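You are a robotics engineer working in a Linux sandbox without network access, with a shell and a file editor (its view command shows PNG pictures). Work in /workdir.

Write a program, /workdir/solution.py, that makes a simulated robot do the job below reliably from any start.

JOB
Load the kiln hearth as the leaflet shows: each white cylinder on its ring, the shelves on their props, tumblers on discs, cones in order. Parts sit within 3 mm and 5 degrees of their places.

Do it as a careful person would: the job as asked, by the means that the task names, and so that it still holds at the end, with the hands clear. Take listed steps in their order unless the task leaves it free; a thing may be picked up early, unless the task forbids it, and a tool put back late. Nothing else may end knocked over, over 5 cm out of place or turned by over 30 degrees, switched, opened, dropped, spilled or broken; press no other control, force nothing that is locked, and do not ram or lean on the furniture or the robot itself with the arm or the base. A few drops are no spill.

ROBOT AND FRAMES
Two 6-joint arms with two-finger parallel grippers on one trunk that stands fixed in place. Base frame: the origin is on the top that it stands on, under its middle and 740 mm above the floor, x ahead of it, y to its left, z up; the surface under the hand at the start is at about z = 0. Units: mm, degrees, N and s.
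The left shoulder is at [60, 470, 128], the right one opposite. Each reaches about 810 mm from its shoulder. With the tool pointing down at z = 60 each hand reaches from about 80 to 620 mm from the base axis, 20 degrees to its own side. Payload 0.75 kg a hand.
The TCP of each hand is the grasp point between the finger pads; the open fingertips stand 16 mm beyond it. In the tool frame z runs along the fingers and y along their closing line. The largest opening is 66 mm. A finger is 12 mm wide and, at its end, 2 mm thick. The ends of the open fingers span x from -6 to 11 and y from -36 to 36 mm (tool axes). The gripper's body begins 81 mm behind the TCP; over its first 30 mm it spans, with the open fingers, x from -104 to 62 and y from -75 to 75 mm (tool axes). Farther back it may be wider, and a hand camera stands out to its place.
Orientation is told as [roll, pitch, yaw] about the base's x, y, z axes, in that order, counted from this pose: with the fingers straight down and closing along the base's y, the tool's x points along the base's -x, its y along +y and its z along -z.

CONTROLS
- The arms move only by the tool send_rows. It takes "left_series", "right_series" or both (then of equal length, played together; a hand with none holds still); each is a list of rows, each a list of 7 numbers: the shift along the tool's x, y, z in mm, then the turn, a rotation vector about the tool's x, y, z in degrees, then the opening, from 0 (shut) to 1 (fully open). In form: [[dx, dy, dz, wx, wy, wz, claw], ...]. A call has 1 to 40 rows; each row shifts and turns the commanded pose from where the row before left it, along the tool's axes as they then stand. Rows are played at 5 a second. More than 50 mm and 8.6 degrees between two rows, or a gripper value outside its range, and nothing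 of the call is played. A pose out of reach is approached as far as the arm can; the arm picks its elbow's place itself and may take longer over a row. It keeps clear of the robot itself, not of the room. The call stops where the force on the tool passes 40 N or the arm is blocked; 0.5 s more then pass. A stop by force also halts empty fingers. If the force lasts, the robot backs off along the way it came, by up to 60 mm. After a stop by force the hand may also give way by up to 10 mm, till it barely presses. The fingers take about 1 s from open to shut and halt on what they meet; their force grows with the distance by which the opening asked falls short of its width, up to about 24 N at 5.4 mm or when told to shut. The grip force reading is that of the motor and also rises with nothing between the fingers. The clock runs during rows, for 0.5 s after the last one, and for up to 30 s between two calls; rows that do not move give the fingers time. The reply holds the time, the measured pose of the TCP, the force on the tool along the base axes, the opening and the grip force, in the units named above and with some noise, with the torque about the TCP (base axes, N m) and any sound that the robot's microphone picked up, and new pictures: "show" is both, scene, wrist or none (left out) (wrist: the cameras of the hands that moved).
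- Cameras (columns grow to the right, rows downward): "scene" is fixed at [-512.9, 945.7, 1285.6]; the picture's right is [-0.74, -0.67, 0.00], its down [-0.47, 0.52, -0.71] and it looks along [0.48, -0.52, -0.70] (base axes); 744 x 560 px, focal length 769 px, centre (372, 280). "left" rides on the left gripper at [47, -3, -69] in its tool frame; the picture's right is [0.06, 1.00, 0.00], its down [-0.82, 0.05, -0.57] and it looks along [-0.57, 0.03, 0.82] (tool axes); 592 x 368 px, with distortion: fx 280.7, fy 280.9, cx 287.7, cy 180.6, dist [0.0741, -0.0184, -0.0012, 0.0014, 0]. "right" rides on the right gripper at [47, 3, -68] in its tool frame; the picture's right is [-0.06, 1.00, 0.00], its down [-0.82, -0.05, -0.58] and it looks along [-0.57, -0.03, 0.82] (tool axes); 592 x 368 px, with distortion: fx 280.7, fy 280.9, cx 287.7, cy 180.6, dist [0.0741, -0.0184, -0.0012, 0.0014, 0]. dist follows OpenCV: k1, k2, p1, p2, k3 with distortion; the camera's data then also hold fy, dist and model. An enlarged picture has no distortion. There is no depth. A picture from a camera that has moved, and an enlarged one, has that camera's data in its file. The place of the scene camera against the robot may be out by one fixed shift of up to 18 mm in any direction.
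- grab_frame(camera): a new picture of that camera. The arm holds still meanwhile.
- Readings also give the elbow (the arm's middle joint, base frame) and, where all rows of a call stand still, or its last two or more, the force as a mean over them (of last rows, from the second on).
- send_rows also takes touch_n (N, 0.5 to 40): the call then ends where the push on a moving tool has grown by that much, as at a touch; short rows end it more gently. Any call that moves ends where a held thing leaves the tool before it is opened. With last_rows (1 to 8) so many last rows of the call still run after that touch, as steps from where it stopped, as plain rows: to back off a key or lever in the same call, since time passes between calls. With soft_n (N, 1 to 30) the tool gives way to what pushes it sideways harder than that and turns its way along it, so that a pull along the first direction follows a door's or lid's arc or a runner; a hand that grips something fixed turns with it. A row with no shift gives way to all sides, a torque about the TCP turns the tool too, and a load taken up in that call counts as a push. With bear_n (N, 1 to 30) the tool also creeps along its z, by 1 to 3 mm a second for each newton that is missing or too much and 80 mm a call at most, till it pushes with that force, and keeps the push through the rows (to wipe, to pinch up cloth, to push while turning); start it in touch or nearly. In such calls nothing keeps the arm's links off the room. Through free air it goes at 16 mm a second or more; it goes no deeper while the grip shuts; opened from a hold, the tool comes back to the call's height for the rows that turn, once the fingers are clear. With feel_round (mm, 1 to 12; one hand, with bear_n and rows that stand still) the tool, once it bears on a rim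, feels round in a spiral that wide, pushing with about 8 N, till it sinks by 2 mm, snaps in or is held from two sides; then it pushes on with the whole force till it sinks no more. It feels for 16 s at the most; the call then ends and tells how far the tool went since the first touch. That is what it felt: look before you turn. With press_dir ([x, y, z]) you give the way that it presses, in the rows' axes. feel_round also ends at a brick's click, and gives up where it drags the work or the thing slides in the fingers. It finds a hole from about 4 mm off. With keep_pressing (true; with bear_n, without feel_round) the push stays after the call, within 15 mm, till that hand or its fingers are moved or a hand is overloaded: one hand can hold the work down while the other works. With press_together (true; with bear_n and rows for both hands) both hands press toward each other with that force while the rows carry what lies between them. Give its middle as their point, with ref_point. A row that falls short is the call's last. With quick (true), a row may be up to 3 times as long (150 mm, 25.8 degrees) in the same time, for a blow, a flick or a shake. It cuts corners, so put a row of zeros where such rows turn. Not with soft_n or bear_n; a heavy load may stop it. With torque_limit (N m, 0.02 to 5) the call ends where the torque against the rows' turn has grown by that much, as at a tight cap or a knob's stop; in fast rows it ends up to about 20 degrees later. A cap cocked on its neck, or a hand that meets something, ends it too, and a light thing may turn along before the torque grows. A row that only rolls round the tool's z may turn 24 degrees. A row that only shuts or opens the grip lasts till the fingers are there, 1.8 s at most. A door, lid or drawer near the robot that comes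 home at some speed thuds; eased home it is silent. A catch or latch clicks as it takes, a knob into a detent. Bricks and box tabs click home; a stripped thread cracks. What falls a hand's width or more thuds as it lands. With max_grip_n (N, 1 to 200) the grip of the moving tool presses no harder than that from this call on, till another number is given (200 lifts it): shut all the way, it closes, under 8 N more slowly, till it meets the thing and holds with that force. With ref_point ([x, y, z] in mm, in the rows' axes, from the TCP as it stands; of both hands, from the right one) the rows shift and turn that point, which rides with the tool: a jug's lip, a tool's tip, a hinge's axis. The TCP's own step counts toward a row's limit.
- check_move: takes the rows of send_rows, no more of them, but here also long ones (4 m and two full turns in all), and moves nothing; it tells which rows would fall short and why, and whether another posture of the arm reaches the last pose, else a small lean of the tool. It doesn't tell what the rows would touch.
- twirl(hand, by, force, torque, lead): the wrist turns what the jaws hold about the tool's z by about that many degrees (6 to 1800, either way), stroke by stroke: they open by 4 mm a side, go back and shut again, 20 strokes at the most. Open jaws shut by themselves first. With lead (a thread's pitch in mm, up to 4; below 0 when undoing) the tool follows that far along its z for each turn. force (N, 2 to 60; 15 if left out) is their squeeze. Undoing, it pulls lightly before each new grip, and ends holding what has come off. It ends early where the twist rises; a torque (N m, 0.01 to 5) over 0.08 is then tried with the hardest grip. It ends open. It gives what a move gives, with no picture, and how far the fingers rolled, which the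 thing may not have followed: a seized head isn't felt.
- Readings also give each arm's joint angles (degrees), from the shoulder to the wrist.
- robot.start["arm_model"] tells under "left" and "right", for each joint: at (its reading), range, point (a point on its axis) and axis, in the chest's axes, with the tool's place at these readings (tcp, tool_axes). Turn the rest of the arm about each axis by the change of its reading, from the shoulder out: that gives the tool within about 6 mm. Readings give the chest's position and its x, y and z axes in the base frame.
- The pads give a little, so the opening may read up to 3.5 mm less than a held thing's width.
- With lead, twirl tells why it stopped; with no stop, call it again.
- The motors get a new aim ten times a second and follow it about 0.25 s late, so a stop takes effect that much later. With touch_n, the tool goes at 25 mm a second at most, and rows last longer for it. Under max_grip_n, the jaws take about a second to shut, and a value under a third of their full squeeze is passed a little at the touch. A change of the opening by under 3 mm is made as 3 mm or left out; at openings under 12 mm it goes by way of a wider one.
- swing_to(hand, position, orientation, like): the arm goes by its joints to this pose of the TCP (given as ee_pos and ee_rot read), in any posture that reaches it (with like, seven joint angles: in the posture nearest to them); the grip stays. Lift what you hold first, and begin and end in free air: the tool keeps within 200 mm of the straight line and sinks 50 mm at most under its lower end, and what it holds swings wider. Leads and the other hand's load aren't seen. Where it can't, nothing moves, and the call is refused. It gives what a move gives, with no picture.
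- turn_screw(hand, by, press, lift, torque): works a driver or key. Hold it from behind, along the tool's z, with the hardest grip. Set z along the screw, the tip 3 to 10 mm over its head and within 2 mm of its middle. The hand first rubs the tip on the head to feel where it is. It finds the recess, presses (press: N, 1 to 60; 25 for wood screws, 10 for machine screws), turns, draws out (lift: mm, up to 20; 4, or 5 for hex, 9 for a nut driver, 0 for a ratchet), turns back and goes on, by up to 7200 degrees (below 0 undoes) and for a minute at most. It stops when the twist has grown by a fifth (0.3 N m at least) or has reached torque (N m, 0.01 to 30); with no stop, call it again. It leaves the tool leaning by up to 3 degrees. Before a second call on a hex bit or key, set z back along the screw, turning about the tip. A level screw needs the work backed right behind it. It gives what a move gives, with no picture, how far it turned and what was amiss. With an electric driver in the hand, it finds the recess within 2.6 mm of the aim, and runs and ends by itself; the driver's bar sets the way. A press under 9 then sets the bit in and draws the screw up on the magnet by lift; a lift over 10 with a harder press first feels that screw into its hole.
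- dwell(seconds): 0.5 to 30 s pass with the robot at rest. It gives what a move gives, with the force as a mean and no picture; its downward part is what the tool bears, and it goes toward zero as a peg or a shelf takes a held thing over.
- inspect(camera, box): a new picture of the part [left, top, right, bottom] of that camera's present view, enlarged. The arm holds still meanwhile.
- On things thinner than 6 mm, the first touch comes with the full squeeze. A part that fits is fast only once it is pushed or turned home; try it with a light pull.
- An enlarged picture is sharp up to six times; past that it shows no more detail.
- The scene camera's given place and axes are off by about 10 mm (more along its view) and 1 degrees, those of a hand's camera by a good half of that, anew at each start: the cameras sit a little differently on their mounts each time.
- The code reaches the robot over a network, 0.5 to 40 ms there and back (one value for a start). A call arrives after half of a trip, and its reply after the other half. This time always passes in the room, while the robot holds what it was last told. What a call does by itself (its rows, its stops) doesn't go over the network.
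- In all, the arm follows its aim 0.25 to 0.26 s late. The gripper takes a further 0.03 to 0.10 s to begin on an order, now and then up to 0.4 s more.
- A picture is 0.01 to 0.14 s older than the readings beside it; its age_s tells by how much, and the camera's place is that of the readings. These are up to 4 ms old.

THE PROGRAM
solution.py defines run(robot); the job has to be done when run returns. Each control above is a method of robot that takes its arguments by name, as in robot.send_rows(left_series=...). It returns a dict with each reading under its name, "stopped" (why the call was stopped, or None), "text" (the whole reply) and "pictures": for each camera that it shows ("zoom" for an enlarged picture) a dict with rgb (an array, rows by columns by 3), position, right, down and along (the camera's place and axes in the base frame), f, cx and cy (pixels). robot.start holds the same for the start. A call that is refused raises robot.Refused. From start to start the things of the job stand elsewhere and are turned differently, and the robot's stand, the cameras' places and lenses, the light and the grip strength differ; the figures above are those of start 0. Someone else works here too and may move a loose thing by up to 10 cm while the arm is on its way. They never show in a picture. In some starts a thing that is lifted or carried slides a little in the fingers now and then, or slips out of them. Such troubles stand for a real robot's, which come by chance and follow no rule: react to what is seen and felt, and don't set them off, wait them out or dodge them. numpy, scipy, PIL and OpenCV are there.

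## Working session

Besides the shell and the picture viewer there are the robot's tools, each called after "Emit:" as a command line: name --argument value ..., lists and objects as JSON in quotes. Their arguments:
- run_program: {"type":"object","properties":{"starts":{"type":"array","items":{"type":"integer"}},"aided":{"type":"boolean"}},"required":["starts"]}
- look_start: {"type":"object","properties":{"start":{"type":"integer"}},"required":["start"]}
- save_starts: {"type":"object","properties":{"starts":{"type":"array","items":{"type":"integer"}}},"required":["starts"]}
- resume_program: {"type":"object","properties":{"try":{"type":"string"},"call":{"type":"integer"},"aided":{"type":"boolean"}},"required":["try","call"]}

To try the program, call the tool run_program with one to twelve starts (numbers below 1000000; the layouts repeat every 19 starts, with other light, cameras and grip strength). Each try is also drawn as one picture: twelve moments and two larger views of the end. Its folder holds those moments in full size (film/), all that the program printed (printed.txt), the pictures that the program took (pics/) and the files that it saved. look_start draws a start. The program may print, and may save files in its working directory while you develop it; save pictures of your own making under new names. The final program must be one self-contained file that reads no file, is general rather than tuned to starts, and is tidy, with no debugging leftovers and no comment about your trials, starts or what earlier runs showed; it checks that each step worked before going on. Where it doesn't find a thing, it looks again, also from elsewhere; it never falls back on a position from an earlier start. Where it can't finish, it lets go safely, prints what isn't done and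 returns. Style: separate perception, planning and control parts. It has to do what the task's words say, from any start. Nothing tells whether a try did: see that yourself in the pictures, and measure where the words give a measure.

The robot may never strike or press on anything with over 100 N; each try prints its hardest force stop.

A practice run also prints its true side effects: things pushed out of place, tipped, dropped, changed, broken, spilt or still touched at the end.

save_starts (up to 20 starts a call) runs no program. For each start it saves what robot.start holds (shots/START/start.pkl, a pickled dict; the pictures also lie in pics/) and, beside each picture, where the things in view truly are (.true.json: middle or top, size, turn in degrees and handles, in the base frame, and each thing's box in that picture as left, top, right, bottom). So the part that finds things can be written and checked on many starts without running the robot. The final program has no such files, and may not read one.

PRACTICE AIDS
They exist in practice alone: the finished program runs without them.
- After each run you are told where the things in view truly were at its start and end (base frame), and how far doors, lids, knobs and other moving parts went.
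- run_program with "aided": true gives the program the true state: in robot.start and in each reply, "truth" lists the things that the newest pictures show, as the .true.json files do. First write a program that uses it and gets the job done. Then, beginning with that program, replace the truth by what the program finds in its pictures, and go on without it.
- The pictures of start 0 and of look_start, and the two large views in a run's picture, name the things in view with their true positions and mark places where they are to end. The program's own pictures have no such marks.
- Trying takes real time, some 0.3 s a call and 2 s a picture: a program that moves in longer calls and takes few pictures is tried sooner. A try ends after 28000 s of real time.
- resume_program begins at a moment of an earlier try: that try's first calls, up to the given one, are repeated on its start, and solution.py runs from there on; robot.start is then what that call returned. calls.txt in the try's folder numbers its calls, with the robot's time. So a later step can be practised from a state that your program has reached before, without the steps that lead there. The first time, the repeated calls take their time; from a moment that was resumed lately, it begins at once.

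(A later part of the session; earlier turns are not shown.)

```bash
cd /workdir && sed -n 17,32p src/b1_robot.py && cat src/c_vision.py src/d1_calibration.py
```

```text
PARKS = np.array([[waist, lean, bend, 0, 105, 0] for lean, bend in ((-45, 115), (-25, 95)) for waist in (0, 20, -20, 40)], float)


def shoulder(side):
    return np.array([60.0, 470.0 * side, 128.0])


def axis_turns(axis, angles):
    """Poses that turn about a coordinate axis."""
    i, j = (axis + 1) % 3, (axis + 2) % 3
    poses = np.tile(np.eye(4), (*np.shape(angles), 1, 1))
    poses[..., i, i] = poses[..., j, j] = np.cos(np.radians(angles))
    poses[..., j, i] = np.sin(np.radians(angles))
    poses[..., i, j] = -poses[..., j, i]
    return poses



# ======================================================================================================
# Perception: pictures and the fitting of models to their edges
# ======================================================================================================

FAINT_EDGE = 0.022     # change of colour per pixel, as a share of the brightness, at which an edge begins to count
TENSOR_UNIT = np.float32(2e-6)
EDGE_ERROR = 0.9       # pixels; generous, since the errors of neighbouring samples are alike


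def camera_pose(picture):
    left, _, right = np.linalg.svd(np.column_stack([picture["right"], picture["down"], picture["along"]]))
    return make_pose(left @ right, picture["position"])


def sample(image, pixels):
    """The image's values at rows of pixels."""
    return cv2.remap(image, pixels.astype(np.float32), None, cv2.INTER_LINEAR, borderMode=cv2.BORDER_CONSTANT)


class View:
    """An undistorted picture with its camera's pose and the robot's own bodies that may block it."""

    def __init__(self, picture, pose, blockers=(), neutral=(0.0, 0.0)):
        self.rgb = np.asarray(picture["rgb"], np.uint8)
        self.focal = float(picture["f"])
        self.centre = np.array([picture["cx"], picture["cy"]]) - 0.5
        self.size = np.array(self.rgb.shape[1::-1])
        self.pose = pose
        self.blockers = list(blockers)
        self.neutral = np.array(neutral)
        colour = cv2.GaussianBlur(self.rgb.astype(np.float32), (0, 0), 0.8)
        self.grey = cv2.cvtColor(colour, cv2.COLOR_RGB2GRAY).astype(np.uint8)
        level = 8 * (cv2.blur(self.grey.astype(np.float32), (7, 7)) + 40)[..., None]
        dx, dy = (cv2.Sobel(colour, cv2.CV_32F, *order) / level for order in ((1, 0), (0, 1)))
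        tensor = cv2.GaussianBlur(np.dstack([dot(dx, dx), dot(dx, dy), dot(dy, dy)]), (0, 0), 0.8)
        largest = np.maximum(np.maximum(tensor[..., :1], tensor[..., 2:]) / TENSOR_UNIT / 32000, 1)
        self.tensor = np.round(tensor / TENSOR_UNIT / largest).astype(np.int16)
        self.blanked = np.zeros_like(self.grey)
        self.charts = {}

    @property
    def eye(self):
        return self.pose[:3, 3]

    def move(self, pose):
        """Correct a hand camera's pose; the fingers go along."""
        shift, self.pose = pose @ inverse(self.pose), pose
        self.blockers = [Body(body.shape, shift @ body.pose) for body in self.blockers]

    @cached_property
    def clear(self):
        """A coarse map of the picture: 1 where the robot does not block it."""
        columns, rows = (np.linspace(0, size, size // 6, endpoint=False) + 3 for size in self.size)
        pixels = np.stack(np.meshgrid(columns, rows), -1)
        ground = self.on_level(pixels.reshape(-1, 2), 0.0)
        blocked = np.any([body.hides(ground, self.eye, 1.5) for body in self.blockers] + [ground[:, 0] > 1e4], axis=0)
        return (~blocked).reshape(pixels.shape[:2]).astype(np.float32)

    def project(self, points):
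        """Pixels and depths of points."""
        local = (points - self.eye) @ self.pose[:3, :3]
        return self.focal * local[..., :2] / np.maximum(local[..., 2:], 1.0) + self.centre, local[..., 2]

    def rays(self, pixels):
        flat = (np.asarray(pixels, float) - self.centre) / self.focal
        return np.concatenate([flat, np.ones_like(flat[..., :1])], -1) @ self.pose[:3, :3].T

    def on_level(self, pixels, z):
        rays = self.rays(pixels)
        return self.eye + rays * ((z - self.eye[2]) / np.minimum(rays[..., 2:], -1e-3))

    def contains(self, points, border=3):
        pixels, depth = self.project(points)
        return (depth > 20) & np.all((pixels > border) & (pixels < self.size - 1 - border), axis=-1)

    def open_to(self, points, others):
        """Like sees, but quick and rough for many points near the table."""
        seen = self.contains(points)
        cells = (self.project(points[seen])[0] / self.size * self.clear.shape[::-1]).astype(int)
        seen[seen] = self.clear[cells[:, 1], cells[:, 0]] > 0
        for body in others:
            seen[seen] = ~body.hides(points[seen], self.eye, 0.0)
        return seen

    def sees(self, points, others=(), margin=1.0):
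        seen = self.contains(points)
        for body in [*self.blockers, *others]:
            if seen.any():
                seen[seen] = ~body.hides(points[seen] + 2.5 * margin * unit(self.eye - points[seen]), self.eye, margin)
        return seen

    def tints(self, points):
        """The colours at points in the picture, whatever their brightness and the camera's cast; NaN in glare."""
        columns, rows = np.round(self.project(points)[0]).astype(int).T
        rgb = sum(self.rgb[rows + i, columns + j].astype(np.float32) for i in (-1, 1) for j in (-1, 1))
        logs = np.log(rgb / 4 + 8)
        return np.where(rgb[:, 1:2] > 4 * 232, np.nan, logs[:, [0, 2]] - logs[:, [1]] - self.neutral)

    def edge_normals(self, points, tangents):
        """Pixels of edge points, the edges' normals in the picture, and the pixels moved per mm of shift."""
        pixels, depth = self.project(points)
        step = unit(self.project(points + 0.1 * tangents)[0] - pixels)
        normals = step[..., ::-1] * [1, -1]
        inward = -dot(normals, pixels - self.centre)[..., None] / self.focal
        gain = np.concatenate([normals, inward], -1) * (self.focal / np.maximum(depth, 1.0))[..., None]
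        return pixels, normals, gain @ self.pose[:3, :3].T

    def edge_strength(self, pixels, normals):
        """How strongly the colour changes along the normals (and not across them) at rows of pixels."""
        nx, ny = normals[:, :1], normals[:, 1:]
        xx, xy, yy = np.moveaxis(sample(self.tensor, pixels) * TENSOR_UNIT, -1, 0)
        across = nx * nx * xx + 2 * nx * ny * xy + ny * ny * yy
        return np.sqrt(np.maximum(4 * across - 3 * (xx + yy), 0))


@dataclass
class Edges:
    """Edge samples in the base frame."""
    points: np.ndarray
    tangents: np.ndarray
    bright: np.ndarray
    splits: np.ndarray
    weights: np.ndarray


def visible_edges(view, bodies, others=(), shift=np.eye(4)):
    """The edge samples of the bodies, moved by the shift, that the view shows."""
    moved = [Body(body.shape, shift @ body.pose) for body in bodies]
    found = []
    for body in moved:
        eye = transform(inverse(body.pose), view.eye)
        points, *directions, weights = body.shape.edges_seen_from(eye)
        keep = (weights > 0) & view.contains(transform(body.pose, points))
        if len(body.shape.solids) > 1 and keep.any():
            lifted = points[keep] + 0.5 * unit(eye - points[keep])
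            keep[keep] = ~np.any([solid.blocks(lifted, eye, -0.8) for solid in body.shape.solids], axis=0)
        if keep.any():
            keep[keep] = view.sees(transform(body.pose, points[keep]), [*others, *(b for b in moved if b is not body)])
        found.append([transform(body.pose, points[keep]), *(d[keep] @ body.pose[:3, :3].T for d in directions),
                      weights[keep]])
    return Edges(*(np.concatenate(column) for column in zip(*found)))


def blank_edges(view, bodies, others):
    """Blank the edges of known bodies in a view, lest they be taken for those of a part in front of them."""
    for body in bodies:
        edges = visible_edges(view, [body], [other for other in [*bodies, *others] if other is not body])
        if len(edges.points):
            ends = edges.points[:, None] + edges.tangents[:, None] * [[-0.55], [0.55]] * body.shape.spacing
            pixels, depth = view.project(ends)
            width = int(max(4.0, (0.8 + edges.splits.any()) * view.focal / depth.mean()))
            cv2.polylines(view.blanked, list(np.round(8 * pixels).astype(np.int32)), False, 1, width, shift=3)


def match_edges(view, edges, shift, reach):
    """For each sample: the pixels to the likeliest picture edge within the reach (mm), how sure it is, and its weight."""
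    points, rotation = transform(shift, edges.points), shift[:3, :3]
    pixels, normals, gain = view.edge_normals(points, edges.tangents @ rotation.T)
    spread = np.clip(0.5 * reach * np.linalg.norm(gain, axis=1), 1.0, 30.0)[:, None]
    span = int(2 * spread.max()) + 2
    offsets = np.arange(-span, span + 1.0)
    rows = pixels[:, None] + offsets[:, None] * normals[:, None]
    splits = dot(gain, edges.splits @ rotation.T)[:, None]
    if splits.any():
        pair = sum(view.edge_strength(rows + side * (splits * normals)[:, None], normals) for side in (1, -1))
        strength = pair / (1 + np.exp(-0.5 * splits ** 2))
    else:
        strength = view.edge_strength(rows, normals)
    brighter = np.sign(dot(gain, edges.bright @ rotation.T))[:, None]
    before, middle, after = strength[:, :-2], strength[:, 1:-1], strength[:, 2:]
    peaks = (middle > before) & (middle >= after) & (np.abs(offsets[1:-1]) < 2 * spread + 1)
    grey = sample(view.grey, rows).astype(float)
    free = sample(view.blanked, rows) == 0
    peaks &= (brighter * (grey[:, 2:] - grey[:, :-2]) >= 0) & free[:, 1:-1]
    rating = peaks * middle ** 0.7 * np.exp(-0.5 * (offsets[1:-1] / spread) ** 2)
    best = np.arange(len(points)), rating.argmax(1)
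    curve = np.minimum(before[best] - 2 * middle[best] + after[best], -1e-9)
    distance = offsets[1:-1][best[1]] + np.clip(0.5 * (before[best] - after[best]) / curve, -0.5, 0.5)
    sure = peaks[best] * middle[best] ** 2 / (middle[best] ** 2 + FAINT_EDGE ** 2)
    return points, gain, distance, sure, spread[:, 0], edges.weights * free[:, span]


@dataclass
class Fit:
    """The motion that brings models onto the pictures, and how well the pictures bear it out."""
    shift: np.ndarray
    pivot: np.ndarray
    information: np.ndarray
    evidence: float   # the weight of the edge samples that were found in the pictures
    expected: float   # the weight of those that should show

    @property
    def support(self):
        return self.evidence / max(self.expected, 1e-6)

    @property
    def merit(self):
        """The evidence for the models, less that against them."""
        return self.evidence - 0.35 * self.expected


def register(views, bodies, pivot, spread, reach, others=(), start=np.eye(4), play=0.2):
    """Find the rigid motion of the bodies that best lays their edges on those in the views.

    The spread says how far the motion may be expected to go: six standard deviations or their covariance.
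    The play says by how many mm the views and the models may disagree.
    """
    spread = np.asarray(spread, float)
    prior = np.diag(spread ** -2.0) if spread.ndim == 1 else np.linalg.inv(spread)
    twist = twist_between(np.eye(4), start, pivot)
    reaches = [reach * 0.6 ** i for i in range(12) if reach * 0.6 ** i > 3 * play] + [3 * play, 2.5 * play]
    for stage, reach in enumerate(reaches):
        shift = motion(twist, pivot)
        if stage in (0, len(reaches) // 2):
            seen = [(view, visible_edges(view, bodies, others, shift)) for view in views]
            seen, seen_at = [(view, edges) for view, edges in seen if len(edges.points)], inverse(shift)
        if not seen:
            return Fit(start, pivot, np.zeros((6, 6)), 0.0, 0.0)
        matches = [match_edges(view, edges, shift @ seen_at, reach) for view, edges in seen]
        points, gain, distance, sure, width, weights = (np.concatenate(column) for column in zip(*matches))
        jacobian = np.hstack([gain, np.radians(cross(points - pivot - twist[:3], gain))])
        noise = np.maximum(EDGE_ERROR, play * np.linalg.norm(gain, axis=1))
        step = np.zeros(6)
        for narrowing in (1.5, 0.8, 0.6, 0.5):
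            miss = (distance - jacobian @ step) / np.maximum(narrowing * width, 0.7)
            trust = weights * sure / (1 + miss ** 2) ** 2 / noise ** 2
            information = jacobian.T @ (jacobian * trust[:, None])
            step = np.linalg.solve(information + prior, jacobian.T @ (trust * distance) - prior @ twist)
        twist = np.concatenate([twist[:3] + step[:3], turn_vector(turn(step[3:]) @ turn(twist[3:]))])
    agree = weights * sure * np.exp(-0.5 * ((distance - jacobian @ step) / (1.2 * noise)) ** 2)
    return Fit(motion(twist, pivot), pivot, information, agree.sum(), weights.sum())


DIRECTIONS = 12


def edge_chart(view, cell):
    """Per edge direction and cell of pixels: how far the picture speaks for (+) or against (-) an edge there."""
    if "powers" not in view.charts:
        angles = np.arange(DIRECTIONS) * np.pi / DIRECTIONS
        mixes = np.column_stack([8 * np.cos(angles) ** 2 - 7, 8 * np.sin(2 * angles), 8 * np.sin(angles) ** 2 - 7])
        view.charts["powers"] = [cv2.transform(view.tensor, mix[None]) for mix in mixes]
    if cell not in view.charts:
        layers = []
        for power in view.charts["powers"]:
            power = cv2.dilate(power, np.ones((cell, cell), np.uint8), anchor=(0, 0))[::cell, ::cell]
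            power = np.maximum(power, 0) * TENSOR_UNIT
            layer = power / (power + FAINT_EDGE ** 2)
            layer = np.maximum(layer, 0.6 * cv2.dilate(layer, np.ones((3, 3), np.uint8)))
            layers.append(layer - 0.6 * cv2.blur(layer, (11, 11)) - 0.2)
        chart = np.array(layers)
        chart *= 100 * cv2.resize(view.clear, chart.shape[:0:-1], interpolation=cv2.INTER_AREA)
        view.charts[cell] = np.pad(np.round(chart).astype(np.int8), ((0, 0), (1, 1), (1, 1)))
    return view.charts[cell]


def rate_poses(view, shape, poses, offsets, step):
    """The evidence in one view for the shape at each pose (rows) moved by each offset (columns)."""
    rotations, positions = poses[:, :3, :3], poses[:, :3, 3]
    depth = view.project(positions.mean(0))[1]
    if depth < 40:
        return np.zeros((len(poses), len(offsets)))
    cell = int(np.clip(round(step * view.focal / depth), 2, 24))
    chart = edge_chart(view, cell)
    eyes = np.einsum("kji,kj->ki", rotations, view.eye - positions)
    points, tangents, _, _, weights = shape.edges_seen_from(eyes)
    strongest = np.argsort(-weights, axis=1, kind="stable")[:, :int((weights > 0).sum(1).max())]
    weights = np.take_along_axis(weights, strongest, 1).astype(np.float32)
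    points = np.take_along_axis(points, strongest[..., None], 1) @ rotations.transpose(0, 2, 1) + positions[:, None]
    normals = view.edge_normals(points, tangents[strongest] @ rotations.transpose(0, 2, 1))[1]
    layer = np.round(np.arctan2(normals[..., 1], normals[..., 0]) / np.pi * DIRECTIONS).astype(np.int32) % DIRECTIONS
    local = ((points - view.eye) @ view.pose[:3, :3]).astype(np.float32)
    moves = (offsets @ view.pose[:3, :3]).astype(np.float32)
    origin = ((view.centre + 0.5) / cell + 1).astype(np.float32)
    _, height, width = chart.shape
    ratings = np.empty((len(poses), len(offsets)))
    batch = max(1, 100000 // (len(offsets) * local.shape[1]))
    for first in range(0, len(poses), batch):
        rows = slice(first, first + batch)
        x, y, z = (local[rows, None, :, i] + moves[:, i, None] for i in range(3))
        scale = np.float32(view.focal / cell) / np.maximum(z, 10)
        column = np.clip(x * scale + origin[0], 0, width - 1).astype(np.int32)
        row = np.clip(y * scale + origin[1], 0, height - 1).astype(np.int32)
        found = chart.ravel()[(layer[rows, None] * height + row) * width + column]
        ratings[rows] = (found.astype(np.float32) @ weights[rows, :, None])[..., 0] / 100
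    return ratings


# ======================================================================================================
# Perception: the cameras, and their calibration on the hearth
# ======================================================================================================

class Camera:
    """Takes enlarged pictures, which are free of distortion, around given points."""

    def __init__(self, robot, name):
        self.robot, self.name = robot, name
        picture = robot.start["pictures"][name]
        self.size = np.array(picture["rgb"].shape[1::-1], float)
        self.focal, self.centre = picture["f"], np.array([picture["cx"], picture["cy"]])
        self.radial = picture.get("dist", (0, 0))[:2]
        self.neutral = np.zeros(2)

    def box_around(self, points, padding):
        local = transform(inverse(self.pose), points)
        flat = np.clip(local[:, :2] / np.maximum(local[:, 2:], 1), -1.2, 1.2)
        square = dot(flat, flat)[:, None]
        pixels = self.centre + self.focal * flat * (1 + self.radial[0] * square + self.radial[1] * square ** 2)
        pixels = np.clip(pixels, 0, self.size)
        share = np.clip(((np.ptp(pixels, axis=0) * padding + 10) / self.size).max(), 1 / 6, 1)
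        corner = np.clip((pixels.min(0) + pixels.max(0) - share * self.size) / 2, 0, (1 - share) * self.size)
        return np.concatenate([corner, corner + share * self.size])

    def picture(self, box):
        return self.robot.inspect(camera=self.name, box=[int(round(v)) for v in box])["pictures"]["zoom"]

    def view(self, points, padding=1.1):
        return self.view_of_box(self.box_around(points, padding))

    def tiles(self, split):
        """The whole picture as split x split enlarged views."""
        size = self.size / split
        return [self.view_of_box([*size * (i, j), *size * (i + 1, j + 1)]) for i in range(split) for j in range(split)]


class SceneCamera(Camera):
    def __init__(self, robot, arms):
        super().__init__(robot, "scene")
        self.arms = arms
        self.given = self.pose = camera_pose(robot.start["pictures"]["scene"])

    def view_of_box(self, box):
        picture = self.picture(box)
        blockers = STAND + [body for arm in self.arms for body in arm.bodies()]
        return View(picture, self.pose @ inverse(self.given) @ camera_pose(picture), blockers, self.neutral)


class WristCamera(Camera):
    def __init__(self, robot, arm):
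        super().__init__(robot, arm.hand)
        self.arm = arm

    @property
    def pose(self):
        return self.arm.model.camera(self.arm.joints)

    def view_of_box(self, box):
        arm, picture = self.arm, self.picture(box)
        arm.note_camera(picture)
        fingers = [Body(solids_shape(*body.shape.solids[:2]), body.pose) for body in arm.bodies()[-2:]]
        return View(picture, self.pose, fingers + STAND, self.neutral)


def level_grid(centre, half_x, half_y, step):
    xs, ys = ((np.arange(-int(half / step), int(half / step) + 1) + round(middle / step)) * step
              for middle, half in zip(centre, (half_x, half_y)))
    return np.stack(np.meshgrid(xs, ys, [0.0]), -1).reshape(-1, 3)


def best_ratings(ratings, offsets, count, apart):
    """Row and column of the best ratings whose offsets lie apart from each other."""
    rows, best = ratings.argmax(0), ratings.max(0)
    chosen = []
    while len(chosen) < count and best.max() > 0:
        column = best.argmax()
        chosen.append((rows[column], column))
        best = np.where(np.linalg.norm(offsets - offsets[column], axis=1) < apart, -1, best)
    return chosen


def find_hearth(view, others=()):
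    """Look all over the middle of the table; returns the hearth's pose as the view has it, and its support."""
    centre, step = np.array([340.0, 0, 0]), 8.0
    poses = np.array([flat_pose(*centre, yaw) for yaw in np.arange(-40, 41, 4)])
    offsets = level_grid((0, 0), 220, 300, step)
    ratings = rate_poses(view, HEARTH.thinned(260), poses, offsets, step)
    found = [(np.eye(4), 0.0)]
    for row, column in best_ratings(ratings, offsets, 6, 14):
        pose = shifted(poses[row], offsets[column])
        fit = register([view], [Body(HEARTH, pose)], pose[:3, 3], (20, 20, 15, 2, 2, 4), 9, others)
        found.append((fit.shift @ pose, fit.support * min(1.0, fit.evidence / 200)))
    return max(found, key=lambda entry: entry[1])


@dataclass
class Sighting:
    """Where a camera was in the hearth's frame, and the whitening of that measure's error about the hearth."""
    camera: np.ndarray
    whitening: np.ndarray
    joints: np.ndarray = None


def sight_hearth(view, hearth, others=()):
    """Measure the camera against the hearth; the view's own pose may be off by several degrees."""
    sweep = itertools.product(np.arange(-8, 8.1), np.arange(-8, 8.1), (-6, -3, 0, 3, 6))
    shifts = np.array([motion(np.concatenate([[0, 0, 0], view.pose[:3, :3] @ v]), view.eye) for v in sweep])
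    step = np.linalg.norm(view.eye - hearth.position) * np.radians(0.9)
    ratings = rate_poses(view, hearth.shape.thinned(300), shifts @ hearth.pose, np.zeros((1, 3)), step)[:, 0]

    def best_from(starts, reach):
        return max((register([view], [hearth], hearth.position, (40, 40, 40, 5, 5, 5), reach, others, start)
                    for start in starts), key=lambda f: f.evidence)

    fit = best_from(shifts[np.argsort(-ratings)[:4]], 1.6 * step)
    if fit.evidence > 100:   # a slightly wrong tilt can fit nearly as well as the right one
        covariance = np.linalg.inv(fit.information)
        tilts = [sign * covariance[axis] / covariance[axis, axis] ** 0.5 for axis in (3, 4) for sign in (12, -12)]
        fit = best_from([fit.shift, *(motion(tilt, hearth.position) @ fit.shift for tilt in tilts)], 0.1 * step)
    if fit.support < 0.55 or fit.evidence < 200:
        return None
    covariance = np.linalg.inv(fit.information) + np.diag([0.15] * 3 + [0.05] * 3) ** 2
    return Sighting(inverse(fit.shift @ hearth.pose) @ view.pose, np.linalg.cholesky(np.linalg.inv(covariance)).T)


def calibrate(models, sightings, hearth_pose):
    """The arm models and the hearth's level pose that explain each arm's sightings best."""
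    level = np.array([*hearth_pose[:2, 3], yaw_of(hearth_pose)])
    spread = np.concatenate([ArmModel.SPREAD] * len(models) + [[60, 60, 6]])

    def unpack(values):
        errors = np.split(values[:-3] * spread[:-3], len(models))
        x, y, yaw = level + values[-3:] * spread[-3:]
        return [ArmModel(m.side, m.given_mount, e) for m, e in zip(models, errors)], flat_pose(x, y, 0, yaw)

    def misses(values):
        trial_models, hearth = unpack(values)
        rows = []
        for model, seen in zip(trial_models, sightings):
            cameras = model.camera(np.reshape([s.joints for s in seen], (-1, 6)))
            rows += [s.whitening @ twist_between(camera, hearth @ s.camera, hearth[:3, 3])
                     for camera, s in zip(cameras, seen)]
        return np.array(rows)

    values = np.concatenate([m.errors for m in models] + [np.zeros(3)]) / spread
    trust = np.ones((sum(map(len, sightings)), 1))
    for power in (0.5, 0.5, 0.5, 1, 1):
        now = misses(values)
        jacobian = np.array([((misses(values + 1e-3 * axis) - now) * 1e3 * trust).ravel()
                             for axis in np.eye(len(values))]).T
        step = np.linalg.solve(jacobian.T @ jacobian + np.eye(len(values)),
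                               -jacobian.T @ (now * trust).ravel() - values)
        values = values + step
        trust = (1 + (misses(values) ** 2).mean(1, keepdims=True) / 4) ** -power
    return unpack(values)


def place_scene_camera(camera, sighting, hearth):
    """The scene camera's pose, from its sighting of the hearth and from where it is said to be."""
    seen = hearth.pose @ sighting.camera

    def misses(twist):
        pose = motion(twist, camera.given[:3, 3]) @ camera.given
        return np.concatenate([sighting.whitening @ twist_between(pose, seen, hearth.position),
                               twist / [15, 15, 15, 1.2, 1.2, 1.2]])

    return motion(least_squares(misses, np.zeros(6), diff_step=1e-4).x, camera.given[:3, 3]) @ camera.given
```

```bash
cd /workdir && cat src/d2_finder.py src/d3_tracking.py src/e1_routes.py
```

```text
# ======================================================================================================
# Perception: finding the fixtures and the parts
# ======================================================================================================

WORKTOP = (np.array([340.0, 0.0]), 390.0, 760.0)   # the middle and the half sizes of the area to search
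GRID = 3.0
SEARCH_ORDER = [[SHELF, DISC, GREEN, BLUE, YELLOW, PINK, PURPLE, TILE], [WIDE, MEDIUM, NARROW, PROP], [PLAQUE]]


def balance_colours(views):
    """Take the commonest colour on the table, in the views of one camera, as its neutral grey."""
    grid = level_grid(*WORKTOP, 12)
    tints = np.vstack([view.tints(grid[view.sees(grid)]) + view.neutral for view in views])
    tints = tints[np.isfinite(tints[:, 0])]
    neutral = np.median(tints, 0)
    for width in (0.15, 0.08, 0.05, 0.05):
        neutral = np.average(tints, 0, np.exp(-(np.linalg.norm(tints - neutral, axis=1) / width) ** 4) + 1e-9)
    for view in views:
        view.neutral = neutral
    return neutral


def likeness(tints, kind):
    """How well colours match a kind's, whose saturation may vary with the light, from 0 to 1."""
    miss, spread = tints - kind.tint, 0.08 + kind.mottle
    paler = miss @ unit(kind.tint)
    square = (dot(miss, miss) - paler ** 2) / spread ** 2 + (paler / (spread + 0.25 * np.linalg.norm(kind.tint))) ** 2
    return np.nan_to_num(np.exp(-0.5 * square), nan=0.7 if np.linalg.norm(kind.tint) < 0.4 else 0.1)


def colour_match(views, thing, others):
    """How well the pictures show the part's colour where it is supposed to be."""
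    solid = thing.shape.solids[-1]
    points = transform(thing.pose, solid.centre + 0.7 * (solid.surface[::3] - solid.centre))
    tints = [view.tints(points[view.sees(points, others)]) for view in views]
    return likeness(np.vstack(tints), thing.kind).mean() if sum(map(len, tints)) else 0.0


def showing(views, body, others=(), most=8):
    """The views that show the body best."""
    points = transform(body.pose, body.shape.thinned(24).samples[:, :3])
    near = [view for view in views if view.contains(points).any()]
    worth = np.array([view.sees(points, others).mean() * (view.focal / np.linalg.norm(view.eye - body.position)) ** 0.5
                      for view in near])
    return [near[index] for index in np.argsort(-worth)[:most] if worth[index] > 0]


class Scan:
    """A shape's turns, tried at a patch of places in some views, and the evidence for each."""

    def __init__(self, shape, poses, places, step, views, coverage=1.0):
        middle = places.mean(0)
        self.shape, self.step, self.views, self.weights = shape, step, views, (coverage + 0.7) ** -0.8
        self.poses, self.offsets = shifted(poses, middle), places - middle
        self.ratings = np.zeros((len(poses), len(places)))


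def run_scans(views, scans):
    for view in views:
        for scan in scans:
            if view in scan.views:
                scan.ratings += scan.weights * rate_poses(view, scan.shape, scan.poses, scan.offsets, scan.step)
        for cell in [cell for cell in view.charts if cell == "powers" or cell < 4]:
            del view.charts[cell]


def patches(places, size):
    """The places' indices, grouped by their level and by squares of the size."""
    keys = np.floor(places / [size, size, 1]) @ [1, 1e3, 1e6]
    return [np.flatnonzero(keys == key) for key in np.unique(keys)]


def best_poses(scans, count, apart):
    """The best rated poses of the scans that lie apart from each other."""
    if not scans:
        return []
    poses = np.concatenate([shifted(scan.poses[scan.ratings.argmax(0)], scan.offsets) for scan in scans])
    ratings = np.concatenate([scan.ratings.max(0) for scan in scans])
    return [poses[column] for _, column in best_ratings(ratings[None], poses[:, :3, 3], count, apart)]


def find_fixtures(views, wanted, hearth):
    """The level poses of large things, each given as its shape and the middle of the area where it may be."""
    poses = np.array([flat_pose(0, 0, 0, yaw) for yaw in np.arange(-12, 13, 3)])
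    scans = []
    for shape, middle in wanted:
        grid, thin = level_grid(middle, 140, 220, 8.0), shape.thinned(180)
        near = showing(views, Body(shape, flat_pose(*middle)), most=24)
        scans.append([Scan(thin, poses, grid[patch], 8.0, near) for patch in patches(grid, 150)])
    run_scans(views, sum(scans, []))
    found = []
    for (shape, _), own in zip(wanted, scans):
        trials = [Body(shape, pose) for pose in best_poses(own, 4, 14)]
        fits = [register(showing(views, body, most=20), [body], body.position, (15, 15, 1, 0.2, 0.2, 3), 9, [hearth],
                         play=0.7) for body in trials]
        fit, body = max(zip(fits, trials), key=lambda pair: pair[0].merit)
        pose = fit.shift @ body.pose
        found.append((Body(shape, flat_pose(*pose[:2, 3], 0, yaw_of(pose))), fit))
    return found


def resting_places(grid, supports):
    """The points of a level grid, raised to the top of what lies there; both levels near an edge."""
    places, covered = [], np.zeros(len(grid), bool)
    tops = [(transform(body.pose, solid.corners)[:, 2].max(), body, solid) for body in supports
            for solid in body.shape.solids if np.ptp(solid.corners, axis=0)[:2].min() > 28]
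    for top, body, solid in sorted(tops, key=lambda entry: -entry[0]):
        inside = transform(inverse(body.pose), grid)
        inside[:, 2] = solid.centre[2]
        planes = solid.planes[np.abs(solid.planes[:, 2]) < 0.5]
        depth = (inside @ planes[:, :3].T + planes[:, 3]).max(1)
        places.append(grid[~covered & (depth < 5)] + Z * round(top))
        covered |= depth < -5
    return np.vstack([*places, grid[~covered]])


def busy(views, places):
    """Which places have edges near them in most views, unlike the bare table."""
    votes, seen = np.zeros(len(places)), np.zeros(len(places))
    for view in views:
        inside = np.flatnonzero(view.contains(places))
        if len(inside):
            pixels, depth = view.project(places[inside])
            edged = ((view.tensor[::2, ::2, 0] + view.tensor[::2, ::2, 2] * 1.0) * TENSOR_UNIT > FAINT_EDGE ** 2)
            free = cv2.distanceTransform((~edged).astype(np.uint8), cv2.DIST_L2, 3)
            columns, rows = (pixels / 2).astype(int).T
            votes[inside] += 2 * free[rows, columns] * depth / view.focal < 30
            seen[inside] += 1
    return votes > 0.6 * seen


def rest_scans(views, kind, down, places, sights):
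    """Scans for a kind lying with one direction down, at those places where its colour shows."""
    rest = kind.resting(down, 0, 0, 0, 0)
    extent = np.ptp(transform(rest, kind.shape.corners), axis=0)
    step = 2 * GRID if np.sort(extent)[1] > 40 else GRID
    stride = min(20, np.degrees(3 * step / extent[:2].max()))
    poses = np.array([kind.resting(down, 0, 0, 0, yaw) for yaw in kind.yaws(down, stride)])
    keep = np.all(np.round(places[:, :2] / GRID) % round(step / GRID) == 0, axis=1)
    places, sights = places[keep], sights[:, keep]
    if kind is SHELF and down is kind.rests[0]:
        racked = places[:, 2] == BOARD_TOP
        places, sights = places[racked] + Z * (SLAT_TOP - BOARD_TOP), sights[:, racked]
    votes, seen = np.zeros(len(places)), np.zeros(len(places))
    for view, sight in zip(views, sights):
        inside = np.flatnonzero(sight)
        inside = inside[view.contains(places[inside] + rest[:3, 3])]
        votes[inside] += likeness(view.tints(places[inside] + rest[:3, 3]), kind) > 0.2
        seen[inside] += 1
    likely = votes > 0.3 * seen
    places, sights, thin = places[likely], sights[:, likely], kind.shape.thinned(100)
    scans = []
    for patch in patches(places, 100):
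        if kind is SHELF:
            near = showing(views, Body(thin, shifted(rest, places[patch].mean(0))))
            scans.append(Scan(thin, poses, places[patch], step, near))
            continue
        shares = sights[:, patch].mean(1)
        chosen = [index for index in np.argsort(-shares) if shares[index] > 0.15]
        chosen = chosen[:np.searchsorted(np.cumsum(shares[chosen]), 4.5) + 1]
        scans.append(Scan(thin, poses, places[patch], step, [views[index] for index in chosen],
                          sights[chosen][:, patch].sum(0)))
    return scans


@dataclass
class Candidate:
    part: Part
    fit: Fit
    colour: float

    @property
    def credible(self):
        return self.fit.support > 0.45 and self.colour > 0.35 and self.fit.evidence > 25

    @property
    def plain(self):
        return self.credible and self.fit.support > 0.66


def examine(views, thing, others, reach=6.0, play=0.6):
    """Fit a part to the views: as it would lie on a level, or leaning if that fits clearly better."""
    views = showing(views, thing, others)

    def fit_from(start, sink, lean):
        return register(views, [thing], thing.position, (8, 8, sink, lean, lean, 12), reach, others, start, play)

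    fit = fit_from(np.eye(4), 1.5, 0.8)
    if fit.support > 0.17 and thing.kind is not SHELF:
        leaning = fit_from(fit.shift, 5, 10)
        if leaning.merit > fit.merit + 0.05 * fit.evidence:
            level = motion(twist_between(np.eye(4), leaning.shift, thing.position) * [1, 1, 0, 0, 0, 1], thing.position)
            fit = max(fit, fit_from(level, 1.5, 0.8), key=lambda f: f.merit)
            fit = leaning if leaning.merit > fit.merit + 0.05 * fit.evidence else fit
    found = part(thing.kind, fit.shift @ thing.pose)
    return Candidate(found, fit, colour_match(views, found, others) if views else 0.0)


def overlap(a, b, depth=4.0):
    """Whether two bodies reach into each other, or a part has sunk into a fixture."""
    if not isinstance(b, Part):
        return b.distance(a.position[None])[0] < -2 or b.distance(a.corners).min() < -8
    if np.linalg.norm(a.position - b.position) > a.shape.bounds[1] + b.shape.bounds[1] + 20:
        return False
    inner = [np.vstack([transform(body.pose, s.centre + (s.surface - s.centre) * share)
                        for s in body.shape.solids for share in (1.0, 0.5, 0.0)]) for body in (a, b)]
    thin = min(np.ptp(s.corners, axis=0).min() for body in (a, b) for s in body.shape.solids)
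    return min(a.distance(inner[1]).min(), b.distance(inner[0]).min()) < -min(depth, 0.4 * thin)


def ranked_candidates(views, kind, scans, count, others):
    """Examine a kind's best rated poses till so many are plainly there or the tries are used up."""
    candidates = []
    for pose in best_poses(scans, 25 * count, 12):
        plain = [candidate.part for candidate in candidates if candidate.plain]
        if len(plain) >= count or len(candidates) >= 2 * count + 3:
            break
        if not any(overlap(part(kind, pose), body, 9.0) for body in plain):
            candidates.append(examine(views, part(kind, pose), [*others, *plain]))
    return candidates


def best_explanation(views, candidates, missing, others):
    """The credible candidates that explain the most without reaching into each other."""
    chosen = []
    for candidate in sorted(candidates, key=lambda c: -c.fit.merit * c.colour):
        kind, known = candidate.part.kind, [*others, *(c.part for c in chosen)]
        if candidate.fit.support > 0.3 and sum(c.part.kind is kind for c in chosen) < missing[kind]:
            if not any(overlap(candidate.part, body) for body in known):
                if not candidate.plain:
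                    candidate = examine(views, candidate.part, known, 3.0)
                if candidate.credible:
                    chosen.append(candidate)
    return chosen


def find_parts(views, missing, grid, supports, others):
    """Look over a grid of places for the missing parts (a count for each kind), among the other bodies.

    What is plainly seen in its usual way of lying is accepted first, which narrows the search for the rest.
    """
    places = resting_places(grid, supports)
    places = places[np.min([body.distance(places + 4 * Z) for body in others if body not in supports], axis=0) > 0]
    places = places[busy(views, places + 10 * Z)]
    tall = [body for body in others if body.shape is LEAFLET]
    sights = np.array([view.open_to(places + 20 * Z, tall) for view in views])
    found, doubtful, lacking = [], [], dict(missing)
    for rank, group in itertools.product(range(max(len(kind.rests) for kind in missing)), SEARCH_ORDER):
        kinds = [kind for kind in group if lacking.get(kind) and rank < len(kind.rests)]
        if kinds:
            known = [*others, *(candidate.part for candidate in found)]
            free = np.all([c.part.distance(places + 4 * Z) > 3 for c in found] + [places[:, 2] >= 0], axis=0)
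            scans = {kind: rest_scans(views, kind, kind.rests[rank], places[free], sights[:, free]) for kind in kinds}
            run_scans(views, sum(scans.values(), []))
            fresh = [c for kind in kinds for c in ranked_candidates(views, kind, scans[kind], lacking[kind], known)]
            chosen = best_explanation(views, doubtful + fresh, lacking, known)
            doubtful = [candidate for candidate in chosen if not candidate.plain]
            for candidate in chosen:
                if candidate.plain:
                    found.append(candidate)
                    lacking[candidate.part.kind] -= 1
    return found + doubtful


def find_clutter(views, known, table):
    """Bodies for whatever else lies on the table: the space that is coloured, not grey, in every view of it."""
    step, levels = 10.0, (12, 28, 44, 60, 76)
    grid = level_grid(*WORKTOP, step)
    grid = grid[table.distance(grid - 20 * Z) < -9]
    points = np.vstack([grid + Z * level for level in levels])
    points = points[np.min([body.distance(points) for body in known], axis=0) > 10]
    votes, seen = np.zeros(len(points)), np.zeros(len(points))
    for view in views:
        explained = np.zeros(view.size[::-1], np.uint8)
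        for corners in (transform(body.pose, solid.corners) for body in known for solid in body.shape.solids):
            pixels, depth = view.project(corners)
            if depth.min() > 10:
                cv2.fillConvexPoly(explained, cv2.convexHull(pixels.astype(np.int32)), 1)
        inside = np.flatnonzero(view.open_to(points, ()))
        pixels = view.project(points[inside])[0]
        on_table = table.distance(view.on_level(pixels, -20)) < 0
        coloured = np.linalg.norm(np.nan_to_num(view.tints(points[inside])), axis=1) > 0.3
        counts = ~explained[tuple(pixels.astype(int).T[::-1])].astype(bool) & (on_table | ~coloured)
        votes[inside] += coloured & counts
        seen[inside] += counts
    points = points[(votes >= 2) & (votes > 0.85 * seen)]
    if len(points) < 2:
        return []
    groups = fcluster(linkage(points), 1.7 * step, "distance")
    cell = block((-step, -step, -16), (step, step, 12)).corners
    return [Body(solids_shape(Solid((points[groups == group, None] + cell).reshape(-1, 3))), np.eye(4))
            for group in np.unique(groups) if (groups == group).sum() >= 12]


# ======================================================================================================
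# Perception: what is known of the table, and keeping it up to date
# ======================================================================================================

UNSURVEYED = Body(solids_shape(block((-100, -900, 0), (900, 900, 110)), block((500, -350, 0), (900, 350, 330)),
                               block((660, -900, 0), (900, 900, 1200)), block((-600, 582, 0), (900, 900, 1200)),
                               block((-600, -900, 0), (900, -582, 1200))), np.eye(4))


def nearest_symmetry(kind, pose, other):
    """Of the poses that look the same as the first, the one that is turned least from the other."""
    poses = pose @ kind.symmetries
    best = poses[np.einsum("kij,ij->k", poses[:, :3, :3], other[:3, :3]).argmax()]
    return best if kind.turns else best @ flat_pose(0, 0, 0, yaw_of(inverse(best) @ other))


def seated(thing):
    """A resting part's pose, rid of the slight tilt and the slight gap to a level that only measuring gave it."""
    pose, axis = thing.pose, thing.pose[:3, 2] * np.sign(thing.pose[2, 2])
    if angle_between(axis, Z) < 2.2:
        pose = motion(np.concatenate([np.zeros(3), np.degrees(cross(axis, Z))]), thing.position) @ pose
    gap = min(LEVELS[thing.kind] - transform(pose, thing.shape.corners)[:, 2].min(), key=abs)
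    return shifted(pose, gap * Z) if abs(gap) < 4 else pose


def misplacement(thing, target):
    """How far a part is from a pose: in mm and in degrees."""
    twist = twist_between(nearest_symmetry(thing.kind, target, thing.pose), thing.pose)
    return np.linalg.norm(twist[:3]), np.linalg.norm(twist[3:])


class World:
    """The fixtures, the parts whose places are known, and which of those are loaded."""

    def __init__(self):
        self.hearth = self.table = None
        self.boards, self.fixtures = [], [UNSURVEYED]
        self.parts, self.loaded = [], {}

    def bodies(self, *without):
        things = [*STAND, *self.fixtures, *self.boards, self.hearth, *self.parts]
        return [body for body in things if body is not None and body not in without]

    @property
    def load(self):
        return [self.hearth, *self.loaded.values()]

    @property
    def loose(self):
        return [thing for thing in self.parts if thing not in self.loaded.values()]

    @property
    def supports(self):
        return [*self.boards, *(body for body in self.load if body.shape in (HEARTH, SHELF.shape))]

    @property
    def missing(self):
        counts = {kind: count - sum(thing.kind is kind for thing in self.parts) for kind, count in COUNTS.items()}
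        return {kind: count for kind, count in counts.items() if count}

    def target(self, slot):
        """The pose for a slot's part; a cone follows its socket."""
        if slot.depth and slot.bases:
            base = slot.bases[0]
            return self.loaded[base].pose @ inverse(base.pose) @ slot.pose
        return self.hearth.pose @ slot.pose

    def unload(self, thing):
        self.loaded = {slot: other for slot, other in self.loaded.items() if other is not thing}

    def forget(self, thing):
        self.unload(thing)
        self.parts.remove(thing)


def tool_spread(tool, spread):
    """The covariance of a twist whose standard deviations are given along a tool's axes."""
    axes = np.kron(np.eye(2), tool[:3, :3])
    return axes @ np.diag(np.square(spread)) @ axes.T


def fit_held(views, thing, tool, others):
    """Fit a part in the fingers: as it lay before, unless it has clearly slid or swung about their closing line."""
    pivot = transform(tool, Z * 9.0)

    def fit_from(slide, swing, spread, reach):
        start = motion(np.concatenate([tool[:3, :3] @ slide, tool[:3, 1] * swing]), pivot)
        fit = register(views, [Body(thing.shape, start @ thing.pose)], pivot, tool_spread(tool, spread), reach, others)
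        fit.shift = fit.shift @ start
        return fit

    loose, slides = (3, 0.7, 3, 1.5, 6, 3), [np.zeros(3), 8 * Z, 16 * Z, 8 * X, -8 * X]
    steady = fit_from(slides[0], 0, (0.03,) * 6, 0.0)
    moved = max((fit_from(slides[0], 0, loose, reach) for reach in (1.5, 4.0)), key=lambda fit: fit.merit)
    for swings in ((0,), (12, -12), (25, -25), (45, -45), (70, -70)):
        if max(steady.support, moved.support) < 0.55:
            moved = max(moved, *(fit_from(slide, swing, loose, 6.0) for slide in slides for swing in swings),
                        key=lambda fit: fit.merit)
    log(f"   held steady {steady.support:.2f}/{steady.evidence:.0f} moved {moved.support:.2f}/{moved.evidence:.0f}", twist_between(np.eye(4), inverse(tool) @ moved.shift @ tool, 9 * Z), "TAKEN" if moved.merit > steady.merit + 3 + 0.12 * steady.expected else "")  # dev
    return moved if moved.merit > steady.merit + 3 + 0.12 * steady.expected else steady


def fit_resting(views, thing, others, reach):
    """Fit a part at rest: as it is thought to lie, unless it clearly fits better farther off or leaning."""
    def fit_with(reach, sink, lean):
        return register(views, [thing], thing.position, (5, 5, sink, lean, lean, 8), reach, others, play=0.25)

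    lean = 0.15 if abs(thing.pose[2, 2]) > 0.9999 else 1.0
    best = fit_with(1.5, 1.0, lean)
    for fit, margin in ((fit_with(4.0, 1.0, lean), 0.02), (fit_with(reach, 1.0, lean), 0.05), (fit_with(reach, 3, 6), 0.14)):
        if fit.merit > best.merit + margin * best.expected:
            best = fit
    return best


def still_there(views, thing, others):
    """Whether the views leave it likely that a part is at its place; the first view, if clear, refines the place."""
    fits = [register([view], [thing], thing.position, (4, 4, 1.5, 1, 1, 4), 7.0, others, play=0.5) for view in views]
    log(f"     near {thing.kind.name}", *[f"{f.support:.2f}/{f.expected:.0f} {twist_between(thing.pose, f.shift @ thing.pose)[:3]}" for f in fits])  # dev
    if fits[0].support > 0.66 and fits[0].evidence > 50:
        thing.pose = seated(part(thing.kind, fits[0].shift @ thing.pose))
    telling = [fit for fit in fits if fit.expected > 30]
    return not telling or max(fit.support for fit in telling) > 0.35


# ======================================================================================================
# Planning: clearances, routes and viewpoints
# ======================================================================================================

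def clearance(shape, poses, obstacles, limit=40.0):
    """For each pose of the shape, its least distance to the obstacles, up to the limit."""
    least = np.full(len(poses), float(limit))
    for solid in shape.solids:
        centres = transform_each(poses, solid.centre[None])[:, 0]
        for body in obstacles:
            frame = inverse(body.pose)
            for other in body.shape.solids:
                near = other.distance(transform(frame, centres)) - solid.radius < least
                if near.any():
                    points = transform_each(frame @ poses[near], solid.surface)
                    least[near] = np.minimum(least[near], other.distance(points).min(1))
    return least


def arm_clearance(model, joints, opening, obstacles, load=None, limit=40.0):
    """For rows of joint angles, the least distance to the obstacles of the arm and of its load (a body in its tool)."""
    frames = model.frames(joints)
    moving = arm_bodies(frames, opening)
    if load is not None:
        moving.append(Body(load.shape, frames[:, 6] @ load.pose))
    upper_arm, rest = moving[0], moving[1:]
    gaps = [clearance(upper_arm.shape, upper_arm.pose, [body for body in obstacles if body not in STAND], limit)]
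    return np.min(gaps + [clearance(body.shape, body.pose, obstacles, limit) for body in rest], axis=0)


def paced(side, path, stride):
    """A path of joint angles cut into rows of about the stride (mm), shorter ones at its start and end."""
    fine = np.vstack([np.linspace(a, b, int(np.abs(b - a).max() / 2) + 2) for a, b in zip(path, path[1:])])
    tools = link_frames(side, fine)[:, 6]
    shift = np.linalg.norm(np.diff(tools[:, :3, 3], axis=0), axis=1)
    swing = np.linalg.norm(np.diff(tools[:, :3, :3], axis=0), axis=(1, 2)) * np.degrees(0.5 ** 0.5)
    done = np.concatenate([[0], np.cumsum(np.maximum(shift, 5.5 * swing) + 1e-6)])
    count = int(done[-1] / stride + min(2.0, done[-1] / 6)) + 1
    strides = np.minimum(np.minimum(np.arange(1, count + 1) / 2.5, np.arange(count, 0, -1) / 3), 1)
    marks = np.cumsum(strides) / strides.sum() * done[-1]
    return np.column_stack([np.interp(marks, done, column) for column in fine.T])


def raised(joints, angle):
    """The posture with the arm swung up at its shoulder and the tool pointing much as before."""
    change = angle * np.array([0, -1, 0, 0, np.cos(np.radians(joints[3])), 0])
    return np.clip(joints + change, np.minimum(USABLE_JOINTS[0], joints), np.maximum(USABLE_JOINTS[1], joints))


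def upright(joints):
    """The posture with the elbow over the shoulder and the hand held high, free to swing round."""
    return np.array([joints[0], -10, 75, 0, 110, joints[5]])


def plan_route(model, start, goal, opening, obstacles, load=None, margin=28.0):
    """Joint angles that lead to the goal, as low as keeps the margin; None if there is no such route."""
    angles = sorted(itertools.product((0, 7, 15, 26, 40), repeat=2), key=lambda pair: sum(pair) + max(pair))
    routes = [np.array([start, raised(start, up), raised(goal, down), goal]) for up, down in angles]
    routes += [np.array([start, raised(start, up), upright(start), upright(goal), raised(goal, down), goal])
               for up, down in angles[:9]]
    for wanted in (margin, 0.5 * margin):
        for corners in routes:
            path = np.vstack([start, paced(model.side, corners, 22.0)])
            gaps = arm_clearance(model, path, opening, obstacles, load, wanted + 1)
            gone = np.concatenate([[0], np.cumsum(np.linalg.norm(np.diff(model.tool(path)[:, :3, 3], axis=0), axis=1))])
            needed = np.minimum(np.minimum(gaps[0] + 0.08 * gone, gaps[-1] + 0.08 * (gone[-1] - gone)) - 2, wanted)
            if np.all(gaps >= needed):
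                return corners[1:]
    return None


def travel(start, goals):
    """How long the way from one posture to others is, in degrees of the large joints."""
    return np.linalg.norm((goals - start) * [1, 1, 0.8, 0.5, 0.5, 0.35], axis=-1)


def viewpoints(model, target, distances, slants):
    """The postures in which the hand's camera is aimed at the target; slants count from the vertical."""
    cameras = []
    for slant, bearing, spin in itertools.product(slants, range(0, 360, 30), range(0, 360, 30)):
        rotation = turn(Z * bearing) @ turn(Y * (180 + slant)) @ turn(Z * spin)
        cameras += [make_pose(rotation, target - distance * rotation[:, 2]) for distance in distances]
    joints = model.joints(np.array(cameras) @ inverse(model.mount))
    return joints[(joint_room(joints) > 6) & (np.abs(joints[:, 3]) < 80)]


def parking_posture(model, obstacles, eye, middle):
    """The folded posture that hides the least of the worktop, and above all of its middle, from an eye."""
    watched = [(level_grid(middle, 130, 170, 25) + height * Z, 4) for height in (40, 200)] + [(level_grid(*WORKTOP, 40), 1)]
    costs = 3 * np.maximum(40 - arm_clearance(model, PARKS, WIDEST, obstacles), 0) + np.arange(len(PARKS))
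    for index, posture in enumerate(PARKS):
        bodies = arm_bodies(model.frames(posture), WIDEST)
        for points, weight in watched:
            costs[index] += 100 * weight * np.any([body.hides(points, eye, 5.0) for body in bodies], axis=0).mean()
    return PARKS[costs.argmin()]


def calibration_postures(model, target, start, obstacles, count, random):
    """Postures that together tell the most about the arm's errors, in an order that keeps the way short."""
    joints = viewpoints(model, target, (270, 340, 430, 540), (8, 25, 40, 55))
    joints = joints[random.permutation(len(joints))[:500]]
    joints = joints[arm_clearance(model, joints, WIDEST, obstacles) >= 40]
    cameras = model.camera(joints)
    weights = 300 / np.linalg.norm(cameras[:, :3, 3] - target, axis=1)[:, None, None] / np.repeat([0.3, 0.12], 3)
    effects = []
    for errors in model.errors + 0.01 * np.diag(ArmModel.SPREAD):
        change = ArmModel(model.side, model.given_mount, errors).camera(joints) @ np.linalg.inv(cameras)
        shifts = transform_each(change, target[None])[:, 0] - target
        effects.append(100 * np.hstack([shifts, turn_vector(change[:, :3, :3])]))
    effects = np.stack(effects, 1) * weights
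    gains, known, chosen = effects @ np.swapaxes(effects, 1, 2), np.eye(len(ArmModel.SPREAD)), []
    for _ in range(min(count, len(joints))):
        best = np.linalg.slogdet(known + gains)[1].argmax()
        known, gains[best] = known + gains[best], 0
        chosen.append(joints[best])
    ordered = [start]
    while chosen:
        ordered.append(chosen.pop(travel(ordered[-1], np.array(chosen)).argmin()))
    return ordered[1:]
```

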